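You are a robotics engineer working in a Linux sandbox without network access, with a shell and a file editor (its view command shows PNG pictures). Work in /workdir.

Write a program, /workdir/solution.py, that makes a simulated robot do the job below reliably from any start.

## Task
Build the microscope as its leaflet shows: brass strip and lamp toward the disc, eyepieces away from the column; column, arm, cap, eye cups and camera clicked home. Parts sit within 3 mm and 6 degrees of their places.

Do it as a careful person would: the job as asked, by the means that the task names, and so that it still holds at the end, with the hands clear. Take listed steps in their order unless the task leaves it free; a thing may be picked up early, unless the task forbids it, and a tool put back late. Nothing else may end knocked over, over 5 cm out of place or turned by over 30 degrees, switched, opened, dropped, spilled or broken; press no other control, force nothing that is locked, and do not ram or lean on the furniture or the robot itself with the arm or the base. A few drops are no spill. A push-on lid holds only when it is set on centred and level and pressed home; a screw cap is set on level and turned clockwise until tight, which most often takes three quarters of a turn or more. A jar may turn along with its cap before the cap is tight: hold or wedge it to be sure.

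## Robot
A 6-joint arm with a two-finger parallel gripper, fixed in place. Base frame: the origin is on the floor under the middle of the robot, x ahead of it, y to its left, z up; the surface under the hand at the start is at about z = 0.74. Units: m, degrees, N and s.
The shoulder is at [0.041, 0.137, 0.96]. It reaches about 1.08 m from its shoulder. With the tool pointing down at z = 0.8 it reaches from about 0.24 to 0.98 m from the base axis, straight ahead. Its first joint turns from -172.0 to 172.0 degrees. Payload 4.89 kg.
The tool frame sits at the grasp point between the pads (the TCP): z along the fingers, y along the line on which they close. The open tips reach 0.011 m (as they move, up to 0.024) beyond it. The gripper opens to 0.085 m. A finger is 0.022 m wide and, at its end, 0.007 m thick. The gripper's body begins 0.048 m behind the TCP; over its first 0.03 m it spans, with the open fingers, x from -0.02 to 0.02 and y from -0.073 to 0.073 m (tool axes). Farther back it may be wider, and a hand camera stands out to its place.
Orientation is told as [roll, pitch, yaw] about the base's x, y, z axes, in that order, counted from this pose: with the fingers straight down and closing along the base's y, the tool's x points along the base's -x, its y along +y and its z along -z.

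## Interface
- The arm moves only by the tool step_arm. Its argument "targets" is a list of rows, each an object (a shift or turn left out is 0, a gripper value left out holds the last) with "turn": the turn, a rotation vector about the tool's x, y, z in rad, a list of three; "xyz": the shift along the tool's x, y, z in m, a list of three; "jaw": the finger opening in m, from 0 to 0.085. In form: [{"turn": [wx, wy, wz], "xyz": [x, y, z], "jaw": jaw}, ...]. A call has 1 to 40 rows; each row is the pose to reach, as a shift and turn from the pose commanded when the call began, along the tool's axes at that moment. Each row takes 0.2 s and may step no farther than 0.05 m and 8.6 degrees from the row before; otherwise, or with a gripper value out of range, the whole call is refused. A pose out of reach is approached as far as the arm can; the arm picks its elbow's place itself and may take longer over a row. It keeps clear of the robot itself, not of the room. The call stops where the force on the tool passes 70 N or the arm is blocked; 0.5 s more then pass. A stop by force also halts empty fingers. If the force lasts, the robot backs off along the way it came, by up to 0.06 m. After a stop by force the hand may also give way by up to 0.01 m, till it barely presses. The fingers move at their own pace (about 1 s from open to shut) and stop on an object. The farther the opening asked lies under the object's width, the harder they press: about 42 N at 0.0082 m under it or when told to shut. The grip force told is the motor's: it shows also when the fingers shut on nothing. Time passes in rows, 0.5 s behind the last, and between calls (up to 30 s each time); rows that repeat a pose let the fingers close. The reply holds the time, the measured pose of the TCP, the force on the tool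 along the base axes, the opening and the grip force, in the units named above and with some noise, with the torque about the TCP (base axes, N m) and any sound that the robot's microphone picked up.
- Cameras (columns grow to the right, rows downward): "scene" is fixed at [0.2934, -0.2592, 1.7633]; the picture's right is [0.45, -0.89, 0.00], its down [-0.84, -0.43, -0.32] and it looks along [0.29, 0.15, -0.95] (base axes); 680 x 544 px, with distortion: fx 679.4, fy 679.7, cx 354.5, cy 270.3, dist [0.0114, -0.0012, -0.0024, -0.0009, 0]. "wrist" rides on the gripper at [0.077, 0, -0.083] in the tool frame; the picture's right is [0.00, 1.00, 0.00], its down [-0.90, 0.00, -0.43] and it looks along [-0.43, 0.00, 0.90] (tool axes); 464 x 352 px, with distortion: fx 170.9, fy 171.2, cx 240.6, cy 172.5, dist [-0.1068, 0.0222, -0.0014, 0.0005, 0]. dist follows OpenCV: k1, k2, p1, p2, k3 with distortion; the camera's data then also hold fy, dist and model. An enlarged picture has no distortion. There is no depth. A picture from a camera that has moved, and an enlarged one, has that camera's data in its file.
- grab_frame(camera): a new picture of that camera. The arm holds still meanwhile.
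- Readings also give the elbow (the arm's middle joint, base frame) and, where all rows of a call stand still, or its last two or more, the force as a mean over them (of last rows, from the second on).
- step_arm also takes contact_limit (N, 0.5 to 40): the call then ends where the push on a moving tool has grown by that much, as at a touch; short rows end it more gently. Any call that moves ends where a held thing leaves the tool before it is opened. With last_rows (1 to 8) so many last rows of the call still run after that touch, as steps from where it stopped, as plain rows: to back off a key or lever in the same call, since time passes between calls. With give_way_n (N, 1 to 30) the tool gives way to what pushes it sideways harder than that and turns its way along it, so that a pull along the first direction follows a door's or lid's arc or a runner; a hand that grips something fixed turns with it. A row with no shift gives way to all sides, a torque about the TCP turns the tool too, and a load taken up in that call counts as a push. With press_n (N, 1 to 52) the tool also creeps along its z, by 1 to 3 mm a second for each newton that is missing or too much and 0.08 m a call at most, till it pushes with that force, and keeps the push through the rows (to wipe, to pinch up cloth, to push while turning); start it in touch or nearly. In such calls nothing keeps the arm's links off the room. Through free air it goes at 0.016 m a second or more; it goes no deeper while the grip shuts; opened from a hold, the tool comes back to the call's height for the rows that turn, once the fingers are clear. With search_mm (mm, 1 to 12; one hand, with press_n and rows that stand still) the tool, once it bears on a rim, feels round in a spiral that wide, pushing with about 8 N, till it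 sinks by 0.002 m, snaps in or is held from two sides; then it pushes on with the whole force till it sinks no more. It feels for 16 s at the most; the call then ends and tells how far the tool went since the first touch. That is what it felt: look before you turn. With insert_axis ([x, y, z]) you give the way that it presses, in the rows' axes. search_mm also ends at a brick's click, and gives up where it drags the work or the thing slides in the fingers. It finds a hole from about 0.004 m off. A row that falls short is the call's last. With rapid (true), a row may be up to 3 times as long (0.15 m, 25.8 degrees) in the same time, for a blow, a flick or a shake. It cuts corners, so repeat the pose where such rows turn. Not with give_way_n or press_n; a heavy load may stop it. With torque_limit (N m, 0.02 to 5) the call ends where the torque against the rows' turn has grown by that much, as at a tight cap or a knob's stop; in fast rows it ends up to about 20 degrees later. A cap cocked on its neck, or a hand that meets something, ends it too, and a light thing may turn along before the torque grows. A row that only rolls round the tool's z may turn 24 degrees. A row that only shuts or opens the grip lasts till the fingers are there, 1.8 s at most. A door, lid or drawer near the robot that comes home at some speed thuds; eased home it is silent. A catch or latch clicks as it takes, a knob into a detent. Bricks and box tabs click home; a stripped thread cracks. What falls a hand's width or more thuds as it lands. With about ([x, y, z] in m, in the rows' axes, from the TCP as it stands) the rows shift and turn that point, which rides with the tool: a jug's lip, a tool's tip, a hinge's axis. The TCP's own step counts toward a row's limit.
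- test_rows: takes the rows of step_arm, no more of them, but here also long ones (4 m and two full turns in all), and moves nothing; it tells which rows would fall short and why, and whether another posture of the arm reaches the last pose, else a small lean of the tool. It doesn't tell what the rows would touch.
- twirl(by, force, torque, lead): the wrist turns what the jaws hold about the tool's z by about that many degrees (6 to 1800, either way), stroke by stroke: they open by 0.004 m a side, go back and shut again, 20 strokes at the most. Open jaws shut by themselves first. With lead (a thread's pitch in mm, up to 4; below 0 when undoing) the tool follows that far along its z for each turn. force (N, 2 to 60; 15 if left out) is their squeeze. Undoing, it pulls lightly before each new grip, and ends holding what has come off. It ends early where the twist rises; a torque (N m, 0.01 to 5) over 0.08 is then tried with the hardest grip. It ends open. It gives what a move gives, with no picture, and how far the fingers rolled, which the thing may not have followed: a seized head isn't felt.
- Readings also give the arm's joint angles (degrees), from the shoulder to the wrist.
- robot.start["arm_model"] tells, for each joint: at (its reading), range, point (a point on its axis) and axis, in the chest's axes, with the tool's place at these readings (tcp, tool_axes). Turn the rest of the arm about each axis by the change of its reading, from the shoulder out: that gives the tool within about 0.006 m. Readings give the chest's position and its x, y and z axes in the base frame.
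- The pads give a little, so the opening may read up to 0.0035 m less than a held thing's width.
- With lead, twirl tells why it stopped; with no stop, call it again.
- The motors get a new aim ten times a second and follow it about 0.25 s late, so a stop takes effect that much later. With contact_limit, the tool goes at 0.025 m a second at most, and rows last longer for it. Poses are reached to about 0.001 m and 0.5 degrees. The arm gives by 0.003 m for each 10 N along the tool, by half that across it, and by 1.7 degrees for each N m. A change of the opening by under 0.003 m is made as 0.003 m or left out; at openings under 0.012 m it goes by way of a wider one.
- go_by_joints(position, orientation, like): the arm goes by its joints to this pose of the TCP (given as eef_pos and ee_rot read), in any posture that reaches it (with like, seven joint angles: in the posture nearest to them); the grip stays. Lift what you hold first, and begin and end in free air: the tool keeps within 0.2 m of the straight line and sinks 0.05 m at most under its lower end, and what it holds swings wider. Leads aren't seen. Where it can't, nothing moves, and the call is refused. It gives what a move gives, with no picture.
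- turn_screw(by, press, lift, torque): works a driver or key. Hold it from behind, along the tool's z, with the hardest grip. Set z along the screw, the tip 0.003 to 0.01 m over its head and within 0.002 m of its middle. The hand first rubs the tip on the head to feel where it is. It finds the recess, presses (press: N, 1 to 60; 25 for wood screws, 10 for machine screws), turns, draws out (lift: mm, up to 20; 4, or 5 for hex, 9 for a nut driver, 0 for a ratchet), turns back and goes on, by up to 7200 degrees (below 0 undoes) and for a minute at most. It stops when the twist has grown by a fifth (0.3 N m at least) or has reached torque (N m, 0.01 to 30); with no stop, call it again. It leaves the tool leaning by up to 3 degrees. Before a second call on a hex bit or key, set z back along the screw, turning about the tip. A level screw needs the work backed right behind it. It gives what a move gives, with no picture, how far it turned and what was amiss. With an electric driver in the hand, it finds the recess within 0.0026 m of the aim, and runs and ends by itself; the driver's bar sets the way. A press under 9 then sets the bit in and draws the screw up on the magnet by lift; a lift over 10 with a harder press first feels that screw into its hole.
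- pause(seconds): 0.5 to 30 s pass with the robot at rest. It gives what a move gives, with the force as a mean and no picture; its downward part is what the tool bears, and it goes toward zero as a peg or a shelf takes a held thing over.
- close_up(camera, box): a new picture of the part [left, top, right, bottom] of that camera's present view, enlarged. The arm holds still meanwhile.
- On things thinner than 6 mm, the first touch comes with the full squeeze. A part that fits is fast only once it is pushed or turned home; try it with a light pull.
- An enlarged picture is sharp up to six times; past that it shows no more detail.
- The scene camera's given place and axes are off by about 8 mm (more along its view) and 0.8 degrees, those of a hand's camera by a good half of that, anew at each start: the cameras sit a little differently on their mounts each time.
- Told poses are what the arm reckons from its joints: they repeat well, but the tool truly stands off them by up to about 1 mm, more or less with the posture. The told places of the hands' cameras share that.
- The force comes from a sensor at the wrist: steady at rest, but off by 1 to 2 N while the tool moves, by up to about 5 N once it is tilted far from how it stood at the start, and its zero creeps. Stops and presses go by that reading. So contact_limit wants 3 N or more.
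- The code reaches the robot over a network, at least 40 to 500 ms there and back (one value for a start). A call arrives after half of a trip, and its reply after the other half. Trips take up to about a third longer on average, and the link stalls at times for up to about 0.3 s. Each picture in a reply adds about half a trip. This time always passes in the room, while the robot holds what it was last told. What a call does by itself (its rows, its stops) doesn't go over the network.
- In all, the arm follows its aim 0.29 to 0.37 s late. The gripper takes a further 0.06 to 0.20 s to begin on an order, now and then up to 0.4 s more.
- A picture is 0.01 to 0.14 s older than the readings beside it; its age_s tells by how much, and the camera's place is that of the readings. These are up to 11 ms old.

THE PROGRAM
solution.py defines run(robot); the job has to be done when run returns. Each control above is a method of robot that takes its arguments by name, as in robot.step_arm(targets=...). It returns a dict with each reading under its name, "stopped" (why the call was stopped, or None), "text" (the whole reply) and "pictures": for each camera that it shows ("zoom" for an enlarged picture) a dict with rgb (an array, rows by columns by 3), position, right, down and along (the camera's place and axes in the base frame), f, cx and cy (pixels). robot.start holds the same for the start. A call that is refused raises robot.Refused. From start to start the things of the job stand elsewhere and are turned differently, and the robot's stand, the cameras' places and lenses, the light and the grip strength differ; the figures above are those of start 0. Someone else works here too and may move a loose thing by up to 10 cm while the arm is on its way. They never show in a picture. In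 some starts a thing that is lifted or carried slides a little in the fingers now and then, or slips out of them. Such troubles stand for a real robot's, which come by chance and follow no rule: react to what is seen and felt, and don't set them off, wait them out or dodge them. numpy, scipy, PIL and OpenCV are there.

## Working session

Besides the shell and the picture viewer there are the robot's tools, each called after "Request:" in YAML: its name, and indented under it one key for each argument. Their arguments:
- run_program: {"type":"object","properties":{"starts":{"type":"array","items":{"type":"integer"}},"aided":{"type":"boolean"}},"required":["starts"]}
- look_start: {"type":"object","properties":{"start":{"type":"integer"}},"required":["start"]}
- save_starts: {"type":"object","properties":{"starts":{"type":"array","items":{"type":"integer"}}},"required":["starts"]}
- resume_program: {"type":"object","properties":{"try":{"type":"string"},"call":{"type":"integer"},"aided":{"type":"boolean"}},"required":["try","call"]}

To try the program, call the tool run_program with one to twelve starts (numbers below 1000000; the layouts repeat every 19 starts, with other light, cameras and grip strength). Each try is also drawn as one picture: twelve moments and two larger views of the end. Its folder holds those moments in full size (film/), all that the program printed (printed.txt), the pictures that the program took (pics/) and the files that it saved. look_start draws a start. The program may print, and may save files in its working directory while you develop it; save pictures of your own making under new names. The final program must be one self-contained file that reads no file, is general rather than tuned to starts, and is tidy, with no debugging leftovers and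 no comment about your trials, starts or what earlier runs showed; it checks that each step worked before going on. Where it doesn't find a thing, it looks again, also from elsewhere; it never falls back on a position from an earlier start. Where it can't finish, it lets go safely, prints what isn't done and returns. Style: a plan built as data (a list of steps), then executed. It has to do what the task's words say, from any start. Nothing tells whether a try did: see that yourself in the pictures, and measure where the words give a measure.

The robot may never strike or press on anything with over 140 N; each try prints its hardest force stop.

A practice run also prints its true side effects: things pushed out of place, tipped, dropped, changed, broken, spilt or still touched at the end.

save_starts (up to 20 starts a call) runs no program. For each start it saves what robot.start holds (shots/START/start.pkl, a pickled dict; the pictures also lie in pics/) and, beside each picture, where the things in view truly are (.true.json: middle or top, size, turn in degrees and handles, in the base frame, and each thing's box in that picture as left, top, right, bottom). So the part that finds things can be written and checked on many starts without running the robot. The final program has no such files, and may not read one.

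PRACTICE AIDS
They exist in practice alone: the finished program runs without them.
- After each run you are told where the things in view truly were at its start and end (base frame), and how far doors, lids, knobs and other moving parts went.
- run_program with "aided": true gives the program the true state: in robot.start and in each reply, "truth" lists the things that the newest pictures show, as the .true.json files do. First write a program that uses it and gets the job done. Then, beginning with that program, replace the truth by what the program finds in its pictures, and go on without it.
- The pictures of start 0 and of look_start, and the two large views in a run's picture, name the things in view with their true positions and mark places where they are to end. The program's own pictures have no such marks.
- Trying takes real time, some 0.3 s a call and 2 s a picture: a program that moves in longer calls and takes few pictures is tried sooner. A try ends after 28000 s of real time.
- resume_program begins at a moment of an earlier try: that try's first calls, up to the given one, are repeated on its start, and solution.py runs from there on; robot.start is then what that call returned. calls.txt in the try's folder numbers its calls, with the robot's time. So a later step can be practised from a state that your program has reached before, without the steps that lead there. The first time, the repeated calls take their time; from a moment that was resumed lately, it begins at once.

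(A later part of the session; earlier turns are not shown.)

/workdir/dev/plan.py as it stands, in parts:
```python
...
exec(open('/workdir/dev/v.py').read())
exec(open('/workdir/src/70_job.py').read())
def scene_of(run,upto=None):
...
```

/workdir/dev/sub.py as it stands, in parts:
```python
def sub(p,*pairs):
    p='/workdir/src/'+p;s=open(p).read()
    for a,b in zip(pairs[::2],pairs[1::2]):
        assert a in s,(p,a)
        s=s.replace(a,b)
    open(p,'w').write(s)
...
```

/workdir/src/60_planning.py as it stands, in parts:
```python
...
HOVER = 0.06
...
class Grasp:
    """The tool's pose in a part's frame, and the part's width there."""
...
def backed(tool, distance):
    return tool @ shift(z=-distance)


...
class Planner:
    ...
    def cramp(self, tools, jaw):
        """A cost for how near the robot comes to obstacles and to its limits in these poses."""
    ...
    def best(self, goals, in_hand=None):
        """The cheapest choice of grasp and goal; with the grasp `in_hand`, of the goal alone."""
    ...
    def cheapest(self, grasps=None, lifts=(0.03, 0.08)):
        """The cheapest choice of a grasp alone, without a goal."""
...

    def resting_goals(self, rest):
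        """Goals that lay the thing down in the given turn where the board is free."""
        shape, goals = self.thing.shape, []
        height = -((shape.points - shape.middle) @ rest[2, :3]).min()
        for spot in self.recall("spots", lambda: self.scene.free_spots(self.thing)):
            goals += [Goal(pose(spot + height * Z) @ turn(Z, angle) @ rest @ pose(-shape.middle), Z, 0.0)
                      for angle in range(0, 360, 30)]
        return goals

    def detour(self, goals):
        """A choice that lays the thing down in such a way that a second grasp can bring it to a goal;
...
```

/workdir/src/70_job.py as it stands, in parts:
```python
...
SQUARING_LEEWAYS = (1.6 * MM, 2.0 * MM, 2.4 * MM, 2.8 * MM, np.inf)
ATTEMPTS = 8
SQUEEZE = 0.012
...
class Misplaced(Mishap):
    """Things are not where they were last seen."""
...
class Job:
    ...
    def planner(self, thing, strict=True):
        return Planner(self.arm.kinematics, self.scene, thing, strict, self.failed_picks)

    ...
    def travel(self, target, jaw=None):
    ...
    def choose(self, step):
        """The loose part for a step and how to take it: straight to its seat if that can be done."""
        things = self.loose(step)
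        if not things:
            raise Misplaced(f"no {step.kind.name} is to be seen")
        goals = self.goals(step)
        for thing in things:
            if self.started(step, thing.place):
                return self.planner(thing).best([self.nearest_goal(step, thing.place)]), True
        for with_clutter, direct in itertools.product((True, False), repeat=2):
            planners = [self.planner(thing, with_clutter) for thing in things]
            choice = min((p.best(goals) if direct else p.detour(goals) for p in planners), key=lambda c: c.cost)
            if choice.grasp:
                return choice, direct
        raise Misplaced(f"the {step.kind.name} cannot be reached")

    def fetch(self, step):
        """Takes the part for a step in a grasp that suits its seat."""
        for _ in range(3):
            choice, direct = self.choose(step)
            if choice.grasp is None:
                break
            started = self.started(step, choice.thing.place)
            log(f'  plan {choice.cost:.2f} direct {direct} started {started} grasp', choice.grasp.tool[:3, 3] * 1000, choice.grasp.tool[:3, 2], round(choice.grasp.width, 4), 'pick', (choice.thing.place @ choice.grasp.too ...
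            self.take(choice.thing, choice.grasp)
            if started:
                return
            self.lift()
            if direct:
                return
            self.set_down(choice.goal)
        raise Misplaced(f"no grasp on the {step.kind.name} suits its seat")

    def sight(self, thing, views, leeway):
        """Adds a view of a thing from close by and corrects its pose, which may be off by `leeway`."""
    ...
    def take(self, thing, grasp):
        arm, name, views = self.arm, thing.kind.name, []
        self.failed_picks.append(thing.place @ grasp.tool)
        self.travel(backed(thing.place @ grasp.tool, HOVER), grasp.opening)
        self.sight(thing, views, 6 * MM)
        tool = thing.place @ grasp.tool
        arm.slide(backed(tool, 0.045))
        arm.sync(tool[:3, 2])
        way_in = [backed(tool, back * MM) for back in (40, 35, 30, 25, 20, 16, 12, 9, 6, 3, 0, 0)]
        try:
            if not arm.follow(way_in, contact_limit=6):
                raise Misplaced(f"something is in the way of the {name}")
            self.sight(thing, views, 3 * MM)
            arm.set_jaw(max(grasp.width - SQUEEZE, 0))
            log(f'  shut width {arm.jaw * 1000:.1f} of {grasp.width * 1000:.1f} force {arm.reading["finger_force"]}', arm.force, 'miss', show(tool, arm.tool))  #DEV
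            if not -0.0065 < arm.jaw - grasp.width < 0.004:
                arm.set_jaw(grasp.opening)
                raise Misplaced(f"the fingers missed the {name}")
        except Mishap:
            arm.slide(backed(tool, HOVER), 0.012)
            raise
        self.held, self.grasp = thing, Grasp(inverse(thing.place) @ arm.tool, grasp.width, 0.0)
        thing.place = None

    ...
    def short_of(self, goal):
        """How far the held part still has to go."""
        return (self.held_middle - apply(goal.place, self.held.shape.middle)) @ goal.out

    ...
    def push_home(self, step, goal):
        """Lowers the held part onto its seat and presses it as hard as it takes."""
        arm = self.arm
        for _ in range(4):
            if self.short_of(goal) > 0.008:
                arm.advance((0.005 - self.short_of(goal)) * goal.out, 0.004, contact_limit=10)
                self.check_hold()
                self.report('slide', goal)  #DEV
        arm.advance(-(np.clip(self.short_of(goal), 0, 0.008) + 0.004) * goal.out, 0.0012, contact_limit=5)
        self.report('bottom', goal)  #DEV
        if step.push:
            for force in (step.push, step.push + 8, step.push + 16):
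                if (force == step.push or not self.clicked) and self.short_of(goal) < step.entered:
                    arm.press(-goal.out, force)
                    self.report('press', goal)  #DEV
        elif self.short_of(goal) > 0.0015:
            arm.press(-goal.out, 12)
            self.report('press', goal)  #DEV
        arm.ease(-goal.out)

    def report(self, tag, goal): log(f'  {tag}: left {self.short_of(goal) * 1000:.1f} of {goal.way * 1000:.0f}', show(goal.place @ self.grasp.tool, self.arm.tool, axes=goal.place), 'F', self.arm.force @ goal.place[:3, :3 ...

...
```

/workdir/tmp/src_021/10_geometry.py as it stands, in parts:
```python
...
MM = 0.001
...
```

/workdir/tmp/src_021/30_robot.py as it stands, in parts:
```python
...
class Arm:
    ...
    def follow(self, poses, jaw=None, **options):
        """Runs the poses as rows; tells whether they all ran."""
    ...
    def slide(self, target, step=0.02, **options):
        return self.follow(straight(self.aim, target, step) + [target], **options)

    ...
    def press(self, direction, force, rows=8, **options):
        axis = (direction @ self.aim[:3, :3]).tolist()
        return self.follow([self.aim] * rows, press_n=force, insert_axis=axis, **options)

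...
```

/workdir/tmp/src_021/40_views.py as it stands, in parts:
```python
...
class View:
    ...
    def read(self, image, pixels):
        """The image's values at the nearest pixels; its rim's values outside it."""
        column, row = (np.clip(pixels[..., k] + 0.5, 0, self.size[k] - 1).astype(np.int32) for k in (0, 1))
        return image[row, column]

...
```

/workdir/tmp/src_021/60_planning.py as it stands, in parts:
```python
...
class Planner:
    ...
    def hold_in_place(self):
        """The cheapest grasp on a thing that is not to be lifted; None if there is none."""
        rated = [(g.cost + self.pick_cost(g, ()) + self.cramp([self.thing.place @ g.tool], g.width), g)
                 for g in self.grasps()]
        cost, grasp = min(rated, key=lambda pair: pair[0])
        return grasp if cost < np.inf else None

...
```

```bash
cd /workdir && cat src/40_views.py src/50_fit.py; diff tmp/src_021/60_planning.py src/60_planning.py | grep -n -A22 "hold_in_place"
```

```text
# ---------------------------------------------------------------------------
# Pictures from the hand camera
# ---------------------------------------------------------------------------

def camera_of(picture):
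    u, _, vt = np.linalg.svd(np.c_[picture["right"], picture["down"], picture["along"]])
    return pose(picture["position"], u @ vt)


def distorted_pixels(picture, camera, points):
    """Where points fall in a camera's plain picture."""
    local = apply(inverse(camera), points)
    flat = np.clip(local[:, :2] / np.maximum(local[:, 2:], 1e-3), -1.7, 1.7)
    square = np.minimum((flat ** 2).sum(1, keepdims=True), 3.0)
    k1, k2 = picture.get("dist", (0, 0))[:2]
    return flat * (1 + k1 * square + k2 * square ** 2) * picture["f"] + (picture["cx"], picture["cy"])


class HandCamera:
    """Takes enlarged pictures and holds the camera's place on the tool, which calibration corrects."""

    def __init__(self, arm):
        self.arm = arm
        self.plain = arm.robot.start["pictures"]["wrist"]
        self.size = np.array(self.plain["rgb"].shape[1::-1])
        self.told_mount = inverse(arm.tool) @ camera_of(self.plain)
        self.mount = self.told_mount.copy()
        self.green = np.array([85.0, 120.0, 102.0])

    def look(self, points, least_zoom=1.0, margin=4):
        """A view that holds the points, pieced together from several pictures where `least_zoom` needs it."""
        pixels = distorted_pixels(self.plain, self.arm.tool @ self.mount, points)
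        low, high = pixels.min(0) - margin, pixels.max(0) + margin
        grow = np.maximum(self.size / 6 - (high - low), 0) / 2
        low = np.clip(low - grow, 0, self.size * 5 / 6)
        high = np.clip(high + grow, low + self.size / 6, self.size)
        counts = np.ceil((high - low) * least_zoom / self.size).astype(int)
        cell = (high - low) / counts
        tiles = []
        for index in itertools.product(*map(range, counts)):
            overlap = 5 * (counts > 1)
            box = np.r_[np.maximum(low + cell * index - overlap, 0), np.minimum(low + cell * index + cell + overlap, self.size)]
            tiles.append(self.arm.robot.close_up(camera="wrist", box=[int(v) for v in box])["pictures"]["zoom"])
        tool = pose(self.arm.tool[:3, 3], camera_of(tiles[0])[:3, :3] @ self.told_mount[:3, :3].T)
        return View(tiles, tool, self.arm.jaw, self)


class View:
    """An undistorted picture with the tool pose and finger opening at which it was taken."""

    def __init__(self, tiles, tool, jaw, camera):
        self.tool, self.source = tool, camera
        self.hand = [(fingers_shape(round(jaw / MM)), tool)]
        self.jaw = jaw  #DEV
        self.f = float(np.median([tile["f"] for tile in tiles]))
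        scales = [self.f / tile["f"] for tile in tiles]
        starts = [-scale * np.array([tile["cx"], tile["cy"]]) for scale, tile in zip(scales, tiles)]
        ends = [start + scale * np.array(tile["rgb"].shape[1::-1]) for start, scale, tile in zip(starts, scales, tiles)]
        self.centre = -np.min(starts, 0)
        self.size = np.round(np.max(ends, 0) + self.centre).astype(int)
        total, cover = (np.zeros((*self.size[::-1], n), np.float32) for n in (3, 1))
        for tile, scale, start in zip(tiles, scales, starts):
            warp = np.c_[scale * np.eye(2), start + self.centre]
            weight = cv2.warpAffine(np.ones(tile["rgb"].shape[:2], np.float32), warp, self.size)[..., None] > 0.99
            piece = weight * cv2.warpAffine(tile["rgb"].astype(np.float32), warp, self.size)
            shared = (weight & (cover > 0))[..., 0] & (piece.max(2) < 245)
            if shared.sum() > 100:
                piece *= (total[shared] / cover[shared]).sum(0) / piece[shared].sum(0)
            total += piece
            cover += weight
        self.rgb = total / np.maximum(cover, 1)
        self.known = cv2.erode((cover[..., 0] > 0).astype(np.uint8), np.ones((7, 7)), borderValue=0)
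        self.smooth = cv2.GaussianBlur(16 * np.sqrt(self.rgb + 6), (0, 0), 0.8)
        self.grain = 3.0

    @property
    def camera(self):
        return self.tool @ self.source.mount

    @property
    def eye(self):
        return self.camera[:3, 3]

    def pixels(self, points):
        local = apply(inverse(self.camera), points)
        return self.centre + self.f * local[..., :2] / np.maximum(local[..., 2:], 1e-3)

    def may_show(self, centre, radius):
        depth = apply(inverse(self.camera), centre)[2]
        pixel, reach = self.pixels(centre), self.f * radius / max(depth, 1e-3)
        return depth > 0 and (pixel > -reach).all() and (pixel < self.size + reach).all()

    def read(self, image, pixels):
        """The image's values at the nearest pixels; its rim's values outside it."""
        column, row = (np.clip(pixels[..., k] + 0.5, 0, self.size[k] - 1).astype(np.int32) for k in (0, 1))
        return image[row, column]

    def shows(self, points):
        return self.read(self.known, self.pixels(points)) > 0

    def hidden(self, points, others):
        """Which points are out of the picture, or behind the hand or one of the (shape, pose) pairs."""
        out = ~self.shows(points)
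        for shape, place in [*self.hand, *others]:
            back = inverse(place)
            out |= shape.hides(apply(back, self.eye), apply(back, points))
        return out


# ---------------------------------------------------------------------------
# Fitting a shape to the edges in pictures
# ---------------------------------------------------------------------------

def spread(sideways, along, tilt, spin):
    """How far a pose may be off (mm and degrees) across, along and about the z axis."""
    return np.r_[np.array([sideways, sideways, along]) * MM, np.radians([tilt, tilt, spin])]


MOUNT_SPREAD = spread(5, 7, 1, 1)
POSTURE_SPREAD = 0.25 * MM
POINT_NOISE = 1.2
UNSEEN = 0.5
WIDE_BLURS = (4, 2.5, 1.5, 0.8, 0.4, 0, 0)
SLIP_SPREAD = np.r_[np.array([5, 1, 5]) * MM, np.radians([2, 10, 4])]


def best_of(rated):
    """Of some tuples that begin with a quality, the best."""
    return max(rated, key=lambda entry: entry[0])


def edge_peaks(view, pixels, normals, reach):
    """The offsets along the normals at which the picture has edges, and how clear each one is."""
    offsets = np.arange(-reach - 1, reach + 1.01, 0.5)
    lines = pixels[:, None] + offsets[:, None] * normals[:, None]
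    along = normals[:, None, ::-1] * (1, -1)
    profile = sum(cv2.remap(view.smooth, (lines + k * along).astype(np.float32), None, cv2.INTER_LINEAR,
                            borderMode=cv2.BORDER_REPLICATE) for k in (-1.5, 0, 1.5)) / 3
    slope = np.sqrt(((profile[:, 2:] - profile[:, :-2]) ** 2).mean(2))
    before, peak, after = slope[:, :-2], slope[:, 1:-1], slope[:, 2:]
    refined = np.clip(0.25 * (before - after) / np.minimum(before - 2 * peak + after, -1e-6), -0.25, 0.25)
    return offsets[2:-2] + refined, ((peak >= before) & (peak > after)) * peak ** 2 / (peak ** 2 + view.grain ** 2)


class Sighting:
    """A shape's visible edges in one view, with the picture's edges that lie near them."""

    def __init__(self, view, shape, place, others, count, blur):
        eye = apply(inverse(place), view.eye)
        edges, points, directions = shape.outline(eye, count, lambda points: view.shows(apply(place, points)))
        points, directions = apply(place, points), directions @ place[:3, :3].T
        seen = ~view.hidden(points, others)
        self.view, self.points = view, points[seen]
        if not seen.any():
            return
        camera, pixels = view.camera, view.pixels(self.points)
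        normals = unit(view.pixels(self.points + 1e-4 * directions[seen]) - pixels)[:, ::-1] * (1, -1)
        depth = apply(inverse(camera), self.points)[:, 2:]
        self.gradient = np.c_[normals * view.f, -((pixels - view.centre) * normals).sum(1)] / depth @ camera[:3, :3].T
        self.blur = max(blur * view.f / depth.mean(), 1.0)
        self.offsets, self.clarity = edge_peaks(view, pixels, normals, int(2.5 * self.blur + 2))
        self.weights = shape.contrasts(eye, edges[seen])

    def jacobian(self, frame):
        """How the edges move along their normals as the shape shifts and turns in that frame."""
        gradient = self.gradient @ frame[:3, :3]
        return np.c_[gradient, np.cross(apply(inverse(frame), self.points), gradient)]

    def match(self, expected):
        """For each point, where the picture's edge seems to be and how sure that is."""
        likely = self.clarity * np.exp(-0.5 * ((self.offsets - expected[:, None]) / self.blur) ** 2)
        total = likely.sum(1)
        return (likely * self.offsets).sum(1) / (total + 1e-9), total / (total + 0.15)

    def support(self):
        return (self.clarity * np.exp(-0.5 * (self.offsets / (1.3 * self.blur)) ** 2)).max(1)


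def sightings(views, shape, place, others, count, blur):
    middle = apply(place, shape.middle)
    near = [view for view in views if view.may_show(middle, shape.radius)]
    seen = (Sighting(view, shape, place, others, count, blur) for view in near)
    return [s for s in seen if len(s.points) > count / 12]


def fit(shape, guess, doubt, views, others=(), blurs=(2, 1, 0.5, 0.25, 0), axes=None, count=220, calibrate=False):
    """The pose near `guess` that lays the shape's edges on those of the views. `doubt` is the guess's
    spread in `axes` (the base's if left out); with `calibrate` the camera's mount is corrected too."""
    frame = pose(apply(guess, shape.middle), None if axes is None else axes[:3, :3])
    place, camera = guess, views[0].source
    doubts = np.r_[doubt, MOUNT_SPREAD if calibrate else np.full(6, 1e-9), np.full(3 * len(views), POSTURE_SPREAD)]
    state = np.zeros(len(doubts))
    for blur in blurs:
        seen = sightings(views, shape, place, others, count, blur * MM)
        if not seen:
            break
        pivot = pose(apply(place, shape.middle), frame[:3, :3])
        jacobians = []
        for s in seen:
            jacobian = np.zeros((len(s.points), len(doubts)))
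            jacobian[:, :6], jacobian[:, 6:12] = s.jacobian(pivot), -s.jacobian(s.view.camera)
            first = 12 + 3 * views.index(s.view)
            jacobian[:, first:first + 3] = s.gradient * (len(seen) > 1)
            jacobians.append(jacobian * doubts)
        step = np.r_[np.zeros(12), state[12:]]
        state[12:] = 0
        for _ in range(5):
            information, pull = np.eye(len(doubts)), -state
            for s, jacobian in zip(seen, jacobians):
                target, sureness = s.match(jacobian @ step)
                weighted = jacobian.T * (sureness * s.weights / (POINT_NOISE * s.blur) ** 2)
                information, pull = information + weighted @ jacobian, pull + weighted @ target
            step = np.linalg.solve(information, pull)
        state += step
        place = nudged(pivot, (step * doubts)[:6]) @ inverse(pivot) @ place
        if calibrate:
            camera.mount = nudged(camera.mount, (step * doubts)[6:12])
    return place


def support(shape, place, views, others=(), blur=0.3):
    """The share of the shape's visible edges that the views show; 0 where it is out of sight."""
    seen = sightings(views, shape, place, others, 200, blur * MM)
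    return sum(s.support() @ s.weights for s in seen) / (sum(s.weights.sum() for s in seen) + 1e-9)


def refit(shape, guess, views, others, usual, wide, axes=None):
    """(support in the last view, pose) of a shape that is most likely within `usual` of the guess, and at
    worst within `wide`. Where the shape is hidden, the guess stands, with a support that proves nothing."""
    if not sightings(views[-1:], shape, guess, others, 200, 0):
        log('    refit: hidden')  #DEV
        return UNSEEN, guess
    near = fit(shape, guess, usual, views, others, (1, 0.5, 0.25, 0, 0), axes, 320)
    far = fit(shape, guess, wide, views, others, WIDE_BLURS, axes, 320)
    near_support, far_support = (support(shape, place, views[-1:], others) for place in (near, far))
    log(f'    refit near {near_support:.2f} {show(guess, near, shape, axes)} far {far_support:.2f} {show(guess, far, shape, axes)}')  #DEV
    return (near_support, near) if near_support > 0.87 * far_support else (far_support, far)


def refit_held(shape, guess, view, others, usual):
    """Like `refit`, for a shape between the pads, where it may also have slid down or swung."""
    rated = [refit(shape, guess, [view], others, usual, SLIP_SPREAD, view.tool)]
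    pads = view.tool @ shift(z=0.012)
    swung = [pads @ turn(Y, angle) @ inverse(pads) @ guess for angle in (-50, -36, -23, -11, 11, 23, 36, 50)]
    slid = [moved(guess, -drop * MM * Z) for drop in (6, 12, 19, 26)]
    for start in swung + slid if rated[0][0] != UNSEEN else ():
        place = fit(shape, start, SLIP_SPREAD, [view], others, WIDE_BLURS, view.tool, 320)
        if (apply(guess, shape.middle) - apply(place, shape.middle))[2] > 2 * MM:
            rated.append((0.93 * support(shape, place, [view], others), place))
    if best_of(rated) is not rated[0]: log(f'    SLID {best_of(rated)[0] / .93:.2f}', show(guess, best_of(rated)[1], shape, view.tool))  #DEV
    return best_of(rated)
121:<     def hold_in_place(self):
122-<         """The cheapest grasp on a thing that is not to be lifted; None if there is none."""
123-<         rated = [(g.cost + self.pick_cost(g, ()) + self.cramp([self.thing.place @ g.tool], g.width), g)
124-<                  for g in self.grasps()]
125-<         cost, grasp = min(rated, key=lambda pair: pair[0])
126-<         return grasp if cost < np.inf else None
127----
128->     def cheapest(self, grasps=None, lifts=(0.03, 0.08)):
129->         """The cheapest choice of a grasp alone, without a goal."""
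130->         choice = Choice()
131->         for grasp in grasps or self.grasps():
132->             cost = grasp.cost + self.pick_cost(grasp, lifts) if grasp.cost < choice.cost else np.inf
133->             if cost < choice.cost:
134->                 choice = Choice(cost, self.thing, grasp)
135->         return choice
136-186c207
137-<         for spot in self.scene.free_spots(self.thing):
138----
139->         for spot in self.recall("spots", lambda: self.scene.free_spots(self.thing)):
140-192,193c213,215
141-<         """A choice that lays the thing down in such a way that a second grasp can bring it to a goal."""
142-<         thing, place, best = self.thing, self.thing.place, Choice()
143----
```

```bash
cd /workdir && cat > tmp/e1.py <<'EOF'
exec(open('/workdir/dev/sub.py').read())
sub('60_planning.py',
'''    def resting_goals(self, rest):''',
'''    def hold_in_place(self):
        """The cheapest grasp on a thing that is not to be lifted; None if there is none."""
        grasps = [Grasp(g.tool, g.width, g.cost + self.cramp([self.thing.place @ g.tool], g.width)) for g in self.grasps()]
        return self.cheapest(grasps, lifts=()).grasp

    def resting_goals(self, rest):''')
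sub('70_job.py',
'ATTEMPTS = 8','ATTEMPTS = 12',
'''        for with_clutter, direct in itertools.product((True, False), repeat=2):
            planners = [self.planner(thing, with_clutter) for thing in things]
            choice = min((p.best(goals) if direct else p.detour(goals) for p in planners), key=lambda c: c.cost)
            if choice.grasp:
                return choice, direct
        raise Misplaced(f"the {step.kind.name} cannot be reached")
''','''        for strict in (True, False):
            planners = [self.planner(thing, strict) for thing in things]
            for direct in (True, False):
                choice = min((p.best(goals) if direct else p.detour(goals) for p in planners), key=lambda c: c.cost)
                if choice.grasp:
                    return choice, direct
        self.shove(things[0])
        raise Misplaced(f"the {step.kind.name} could not be taken where it lay")

    def shove(self, thing):
        """Pushes a thing into the open with shut fingers, if there is room for that."""
        arm, stroke = self.arm, self.planner(thing).stroke() or self.planner(thing, strict=False).stroke()
        if stroke:
            start, end = stroke
            log('  SHOVE', thing.middle * 1000, (end - start)[:3, 3] * 1000, start[:3, 2])  #DEV
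            self.travel(backed(start, HOVER), 0.0)
            self.sight(thing, [], 6 * MM)
            if arm.slide(start, 0.005, contact_limit=6):
                arm.slide(end, 0.005, contact_limit=10)
            arm.slide(backed(arm.aim, HOVER), 0.012)
''',
'''        for _ in range(3):
            choice, direct = self.choose(step)''','''        for _ in range(4):
            choice, direct = self.choose(step)''',
""", 'put', (choice.goal.place @ choice.grasp.tool)[:3, 2], (choice.goal.place @ choice.grasp.tool)[:3, 0])  #DEV""",
""", 'put', choice.goal and (choice.goal.place @ choice.grasp.tool)[:3, [2, 0]].T.ravel())  #DEV""",
'''        self.failed_picks.append(thing.place @ grasp.tool)
        self.travel(backed(thing.place''','''        self.travel(backed(thing.place''',
'''            if not arm.follow(way_in, contact_limit=6):
                raise''','''            if not arm.follow(way_in, contact_limit=6) and np.linalg.norm((arm.tool - tool)[:3, 3]) > 3 * MM:
                raise''',
'''        except Mishap:
            arm.slide(backed(tool, HOVER), 0.012)
            raise
''','''        except Mishap:
            self.failed_picks.append(tool)
            arm.slide(backed(tool, HOVER), 0.012)
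            raise
''',
'''            for force in (step.push, step.push + 8, step.push + 16):
                if (force == step.push or not self.clicked) and self.short_of(goal) < step.entered:
                    arm.press(-goal.out, force)
                    self.report('press', goal)  #DEV
''','''            if self.short_of(goal) < step.entered:
                arm.press(-goal.out, step.push)
                self.report('press', goal)  #DEV
            if not self.clicked and -2 * MM < self.short_of(goal) < step.entered:
                arm.press(-goal.out, step.push + 8, rows=4)
                self.report('press', goal)  #DEV
''')
EOF
python3 tmp/e1.py; sed -n 1,255p src/10_geometry.py
```

```text
import functools
import itertools
from dataclasses import dataclass, field

import cv2
import numpy as np
from scipy.spatial.transform import Rotation

MM = 0.001
X, Y, Z = np.eye(3)


# ---------------------------------------------------------------------------
# Poses (4 x 4 matrices)
# ---------------------------------------------------------------------------

def pose(position=(0, 0, 0), rotation=None):
    out = np.eye(4)
    out[:3, 3] = position
    if rotation is not None:
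        out[:3, :3] = rotation
    return out


def shift(x=0.0, y=0.0, z=0.0):
    return pose((x, y, z))


def rotation_of(vector):
    return cv2.Rodrigues(np.asarray(vector, float))[0]


def vector_of(rotation):
    return Rotation.from_matrix(rotation[:3, :3]).as_rotvec()


def turn(axis, degrees):
    return pose(rotation=rotation_of(np.radians(degrees) * np.asarray(axis, float)))


def inverse(p):
    return np.linalg.inv(p)


def apply(p, points):
    return np.asarray(points) @ p[:3, :3].T + p[:3, 3]


def moved(p, offset):
    """The pose, shifted along the base axes."""
    return pose(offset) @ p


def nudged(p, step):
    """The pose after a small shift and turn (six numbers) in its own axes."""
    return p @ pose(step[:3], rotation_of(step[3:]))


def twist(p):
    return np.r_[p[:3, 3], vector_of(p)]


def unit(v):
    v = np.asarray(v, float)
    return v / np.maximum(np.linalg.norm(v, axis=-1, keepdims=True), 1e-12)


def angle_between(a, b):
    return np.degrees(np.arccos(np.clip(unit(a) @ unit(b), -1, 1)))


def swing(a, b):
    """The shortest rotation that takes direction a to direction b."""
    axis = np.cross(a, b)
    if np.linalg.norm(axis) < 1e-9:
        axis = np.cross(a, X if abs(a[0]) < 0.9 else Y)
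    return rotation_of(unit(axis) * np.radians(angle_between(a, b)))


def heading(p):
    return np.degrees(np.arctan2(p[1, 0], p[0, 0]))


def level_change(place, due):
    """The shift and turn, both level, that bring a pose over the due one."""
    return shift(*due[:2, 3]) @ turn(Z, heading(due @ inverse(place))) @ shift(*-place[:2, 3])


# ---------------------------------------------------------------------------
# Shapes
# ---------------------------------------------------------------------------

WHITE, DARK, BLUE, METAL, GLASS, BRASS, GREEN = range(7)


@dataclass
class Loft:
    """A solid through cross-sections (half x, half y, corner radius, z, tone of the next band), in mm."""
    rings: list
    place: np.ndarray = field(default_factory=pose)
    is_round: bool = False

    def slabs(self):
        """Rounded boxes (half x, half y, corner radius, low z, high z) that enclose the solid."""
        slabs = []
        for a, b in zip(self.rings, self.rings[1:]):
            section = list(max(a, b)[:3])
            if b[3] > a[3] and slabs and slabs[-1][:3] == section:
                slabs[-1][4] = b[3]
            elif b[3] > a[3]:
                slabs.append([*section, a[3], b[3]])
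        return np.array(slabs, float)


def lathe(*profile, place=None):
    """A solid of revolution from (radius, z, tone) points."""
    return Loft([(r, r, r, z, tone) for r, z, tone in profile], pose() if place is None else place, True)


def block(half_x, half_y, corner, low, high, tone, bevel=0.0, hole=None, place=None):
    """A rounded block; `hole` is (half width, z of its floor) of a square hole from the top."""
    inner = (half_x - bevel, half_y - bevel, max(corner - bevel, 0.0))
    through = hole is not None and hole[1] <= low
    rings = [(hole[0], hole[0], 0, low) if through else (0, 0, 0, low), (*inner, low)]
    if bevel:
        rings += [(half_x, half_y, corner, low + bevel), (half_x, half_y, corner, high - bevel)]
    rings.append((*inner, high))
    if hole is None:
        rings.append((0, 0, 0, high))
    else:
        rings += [(hole[0], hole[0], 0, high), (hole[0], hole[0], 0, hole[1])]
    return Loft([(*ring, tone) for ring in rings], pose() if place is None else place)


class Shape:
    """A mesh of lofts that tells which of its edges and faces an eye sees."""

    def __init__(self, *lofts):
        self.lofts = lofts
        self.points = np.zeros((0, 3))
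        self.quads, self.edges, self.sides = (np.zeros((0, n), int) for n in (4, 2, 2))
        self.normals, self.tones, self.creases = np.zeros((0, 3)), np.zeros(0, int), np.zeros(0, bool)
        for loft in lofts:
            self._add(loft)
        corners = self.points[self.quads]
        self.centres = corners.mean(1)
        self.areas = np.linalg.norm(np.cross(corners[:, 2] - corners[:, 0], corners[:, 3] - corners[:, 1]), axis=1) / 2
        self.middle = (self.points.min(0) + self.points.max(0)) / 2
        self.radius = np.linalg.norm(self.points - self.middle, axis=1).max()
        self.skin = np.r_[self.surface(250), self.points[::max(1, len(self.points) // 100)]]

    def _add(self, loft):
        rings = np.array(loft.rings, float)
        if loft.is_round:
            angles, quadrant = np.arange(32) * np.pi / 16, np.zeros((32, 2))
        else:
            angles = (np.arange(4)[:, None] + np.linspace(0, 1, 5)).ravel() * np.pi / 2
            quadrant = np.repeat([[1, 1], [-1, 1], [-1, -1], [1, -1]], 5, axis=0)
        rays = np.c_[np.cos(angles), np.sin(angles)]
        outward = unit(rays + np.roll(rays, -1, 0))
        flat = (rings[:, None, :2] - rings[:, None, 2:3]) * quadrant + rings[:, None, 2:3] * rays
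        count, n = len(rings), len(angles)
        points = np.dstack([flat, np.repeat(rings[:, 3:4], n, 1)]) * MM
        widening = (np.diff(flat, axis=0) * outward).sum(2)
        normals = unit(np.dstack([np.diff(rings[:, 3])[:, None, None] * outward, -widening]))
        vertex = len(self.points) + np.arange(count * n).reshape(count, n)
        face = len(self.quads) + np.arange((count - 1) * n).reshape(count - 1, n)
        ahead, tones = np.roll(vertex, -1, 1), rings[:-1, 4].astype(int)
        edges = [np.dstack([vertex[:-1], vertex[1:]]).reshape(-1, 2)]
        sides = [np.dstack([np.roll(face, 1, 1), face]).reshape(-1, 2)]
        sharp = (np.maximum(rings[:-1, 2], rings[1:, 2]) < 1) & (np.diff(rings[:, 3]) != 0)
        creases = [(sharp[:, None] & (np.arange(n) % 5 == 2) & (not loft.is_round)).ravel()]
        closed = np.allclose(rings[0, :4], rings[-1, :4])
        for k in range(0 if closed else 1, count - 1):
            edges.append(np.c_[vertex[k], ahead[k]])
            sides.append(np.c_[face[k - 1], face[k]])
            creases.append(((normals[k - 1] * normals[k]).sum(1) < 0.85) | (tones[k - 1] != tones[k]))
        self.points = np.r_[self.points, apply(loft.place, points.reshape(-1, 3))]
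        self.quads = np.r_[self.quads, np.dstack([vertex[:-1], ahead[:-1], ahead[1:], vertex[1:]]).reshape(-1, 4)]
        self.normals = np.r_[self.normals, normals.reshape(-1, 3) @ loft.place[:3, :3].T]
        self.tones = np.r_[self.tones, np.repeat(tones, n)]
        self.edges = np.concatenate([self.edges, *edges])
        self.sides = np.concatenate([self.sides, *sides])
        self.creases = np.concatenate([self.creases, *creases])

    def clearance(self, points):
        """The distance of points (in its frame) from the shape, holes filled; below 0 inside it."""
        nearest = np.full(len(points), np.inf)
        for loft in self.lofts:
            local = apply(inverse(loft.place), points)[:, None] / MM
            half_x, half_y, corner, low, high = loft.slabs.T
            x, y = np.abs(local[..., 0]) - half_x + corner, np.abs(local[..., 1]) - half_y + corner
            side = np.hypot(np.maximum(x, 0), np.maximum(y, 0)) + np.minimum(np.maximum(x, y), 0) - corner
            end = np.maximum(low - local[..., 2], local[..., 2] - high)
            distance = np.hypot(np.maximum(side, 0), np.maximum(end, 0)) + np.minimum(np.maximum(side, end), 0)
            nearest = np.minimum(nearest, distance.min(1) * MM)
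        return nearest

    def facing(self, eye):
        return ((eye - self.centres) * self.normals).sum(1)

    def hides(self, eye, points):
        """Which of the points lie behind this shape as seen from the eye (all in its frame)."""
        hidden = np.zeros(len(points), bool)
        rays, centre = unit(points - eye), self.middle - eye
        near = np.linalg.norm(centre - (rays @ centre)[:, None] * rays, axis=1) < self.radius
        height = self.facing(eye)
        front = (height > 1e-6) & (self.areas > 1e-9)
        if near.any() and front.any():
            corners = self.points[self.quads[front]] - eye
            walls = unit(np.cross(np.roll(corners, -1, 1), corners)).astype(np.float32)
            inside = (points[near] - eye) @ self.normals[front].T + height[front] < -0.15 * MM
            for k in range(4):
                inside &= rays[near].astype(np.float32) @ walls[:, k].T > -1e-6
            hidden[near] = inside.any(1)
        return hidden

    def outline(self, eye, count, wanted=None):
        """Up to `count` evenly spread visible edge points, as (edge numbers, points, directions);
        `wanted` tells which points are of use."""
        front = (self.facing(eye) > 0)[self.sides]
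        live = np.flatnonzero((front[:, 0] != front[:, 1]) | (self.creases & front.any(1)))
        start, end = self.points[self.edges[live, 0]], self.points[self.edges[live, 1]]
        lengths = np.linalg.norm(unit(end - eye) - unit(start - eye), axis=1)
        total = np.cumsum(lengths)
        marks = (np.arange(8 * count) + 0.5) * total[-1] / (8 * count)
        k = np.searchsorted(total, marks)
        points = end[k] + (start[k] - end[k]) * ((total[k] - marks) / lengths[k])[:, None]
        chosen = np.arange(len(k)) if wanted is None else np.flatnonzero(wanted(points))
        chosen = chosen[::max(1, round(len(chosen) / count))]
        chosen = chosen[~self.hides(eye, points[chosen])]
        return live[k[chosen]], points[chosen], unit(end - start)[k[chosen]]

    def contrasts(self, eye, edges):
        """How surely these edges show: those between two faces of one tone may not."""
        sides = self.sides[edges]
        plain = (self.facing(eye)[sides] > 0).all(1) & (self.tones[sides[:, 0]] == self.tones[sides[:, 1]])
        return np.where(plain, 0.4, 1.0)

    def patches(self, eye, count):
        """Up to `count` evenly spread visible surface points, as (face numbers, points)."""
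        return self._spread(self.areas * np.maximum(self.facing(eye), 0), count, eye)

    def surface(self, count):
        return self._spread(self.areas, count, None)[1]

    def _spread(self, weights, count, eye):
        total = np.cumsum(weights)
        k = np.searchsorted(total, (np.arange(count) + 0.5) * total[-1] / count)
        u, v = (0.1 + 0.8 * (np.arange(count)[:, None] * step % 1) for step in (0.7549, 0.5698))
        a, b, c, d = self.points[self.quads[k]].transpose(1, 0, 2)
        points = (a * (1 - u) + b * u) * (1 - v) + (d * (1 - u) + c * u) * v
        seen = np.ones(count, bool) if eye is None else ~self.hides(eye, points)
        return k[seen], points[seen]
```

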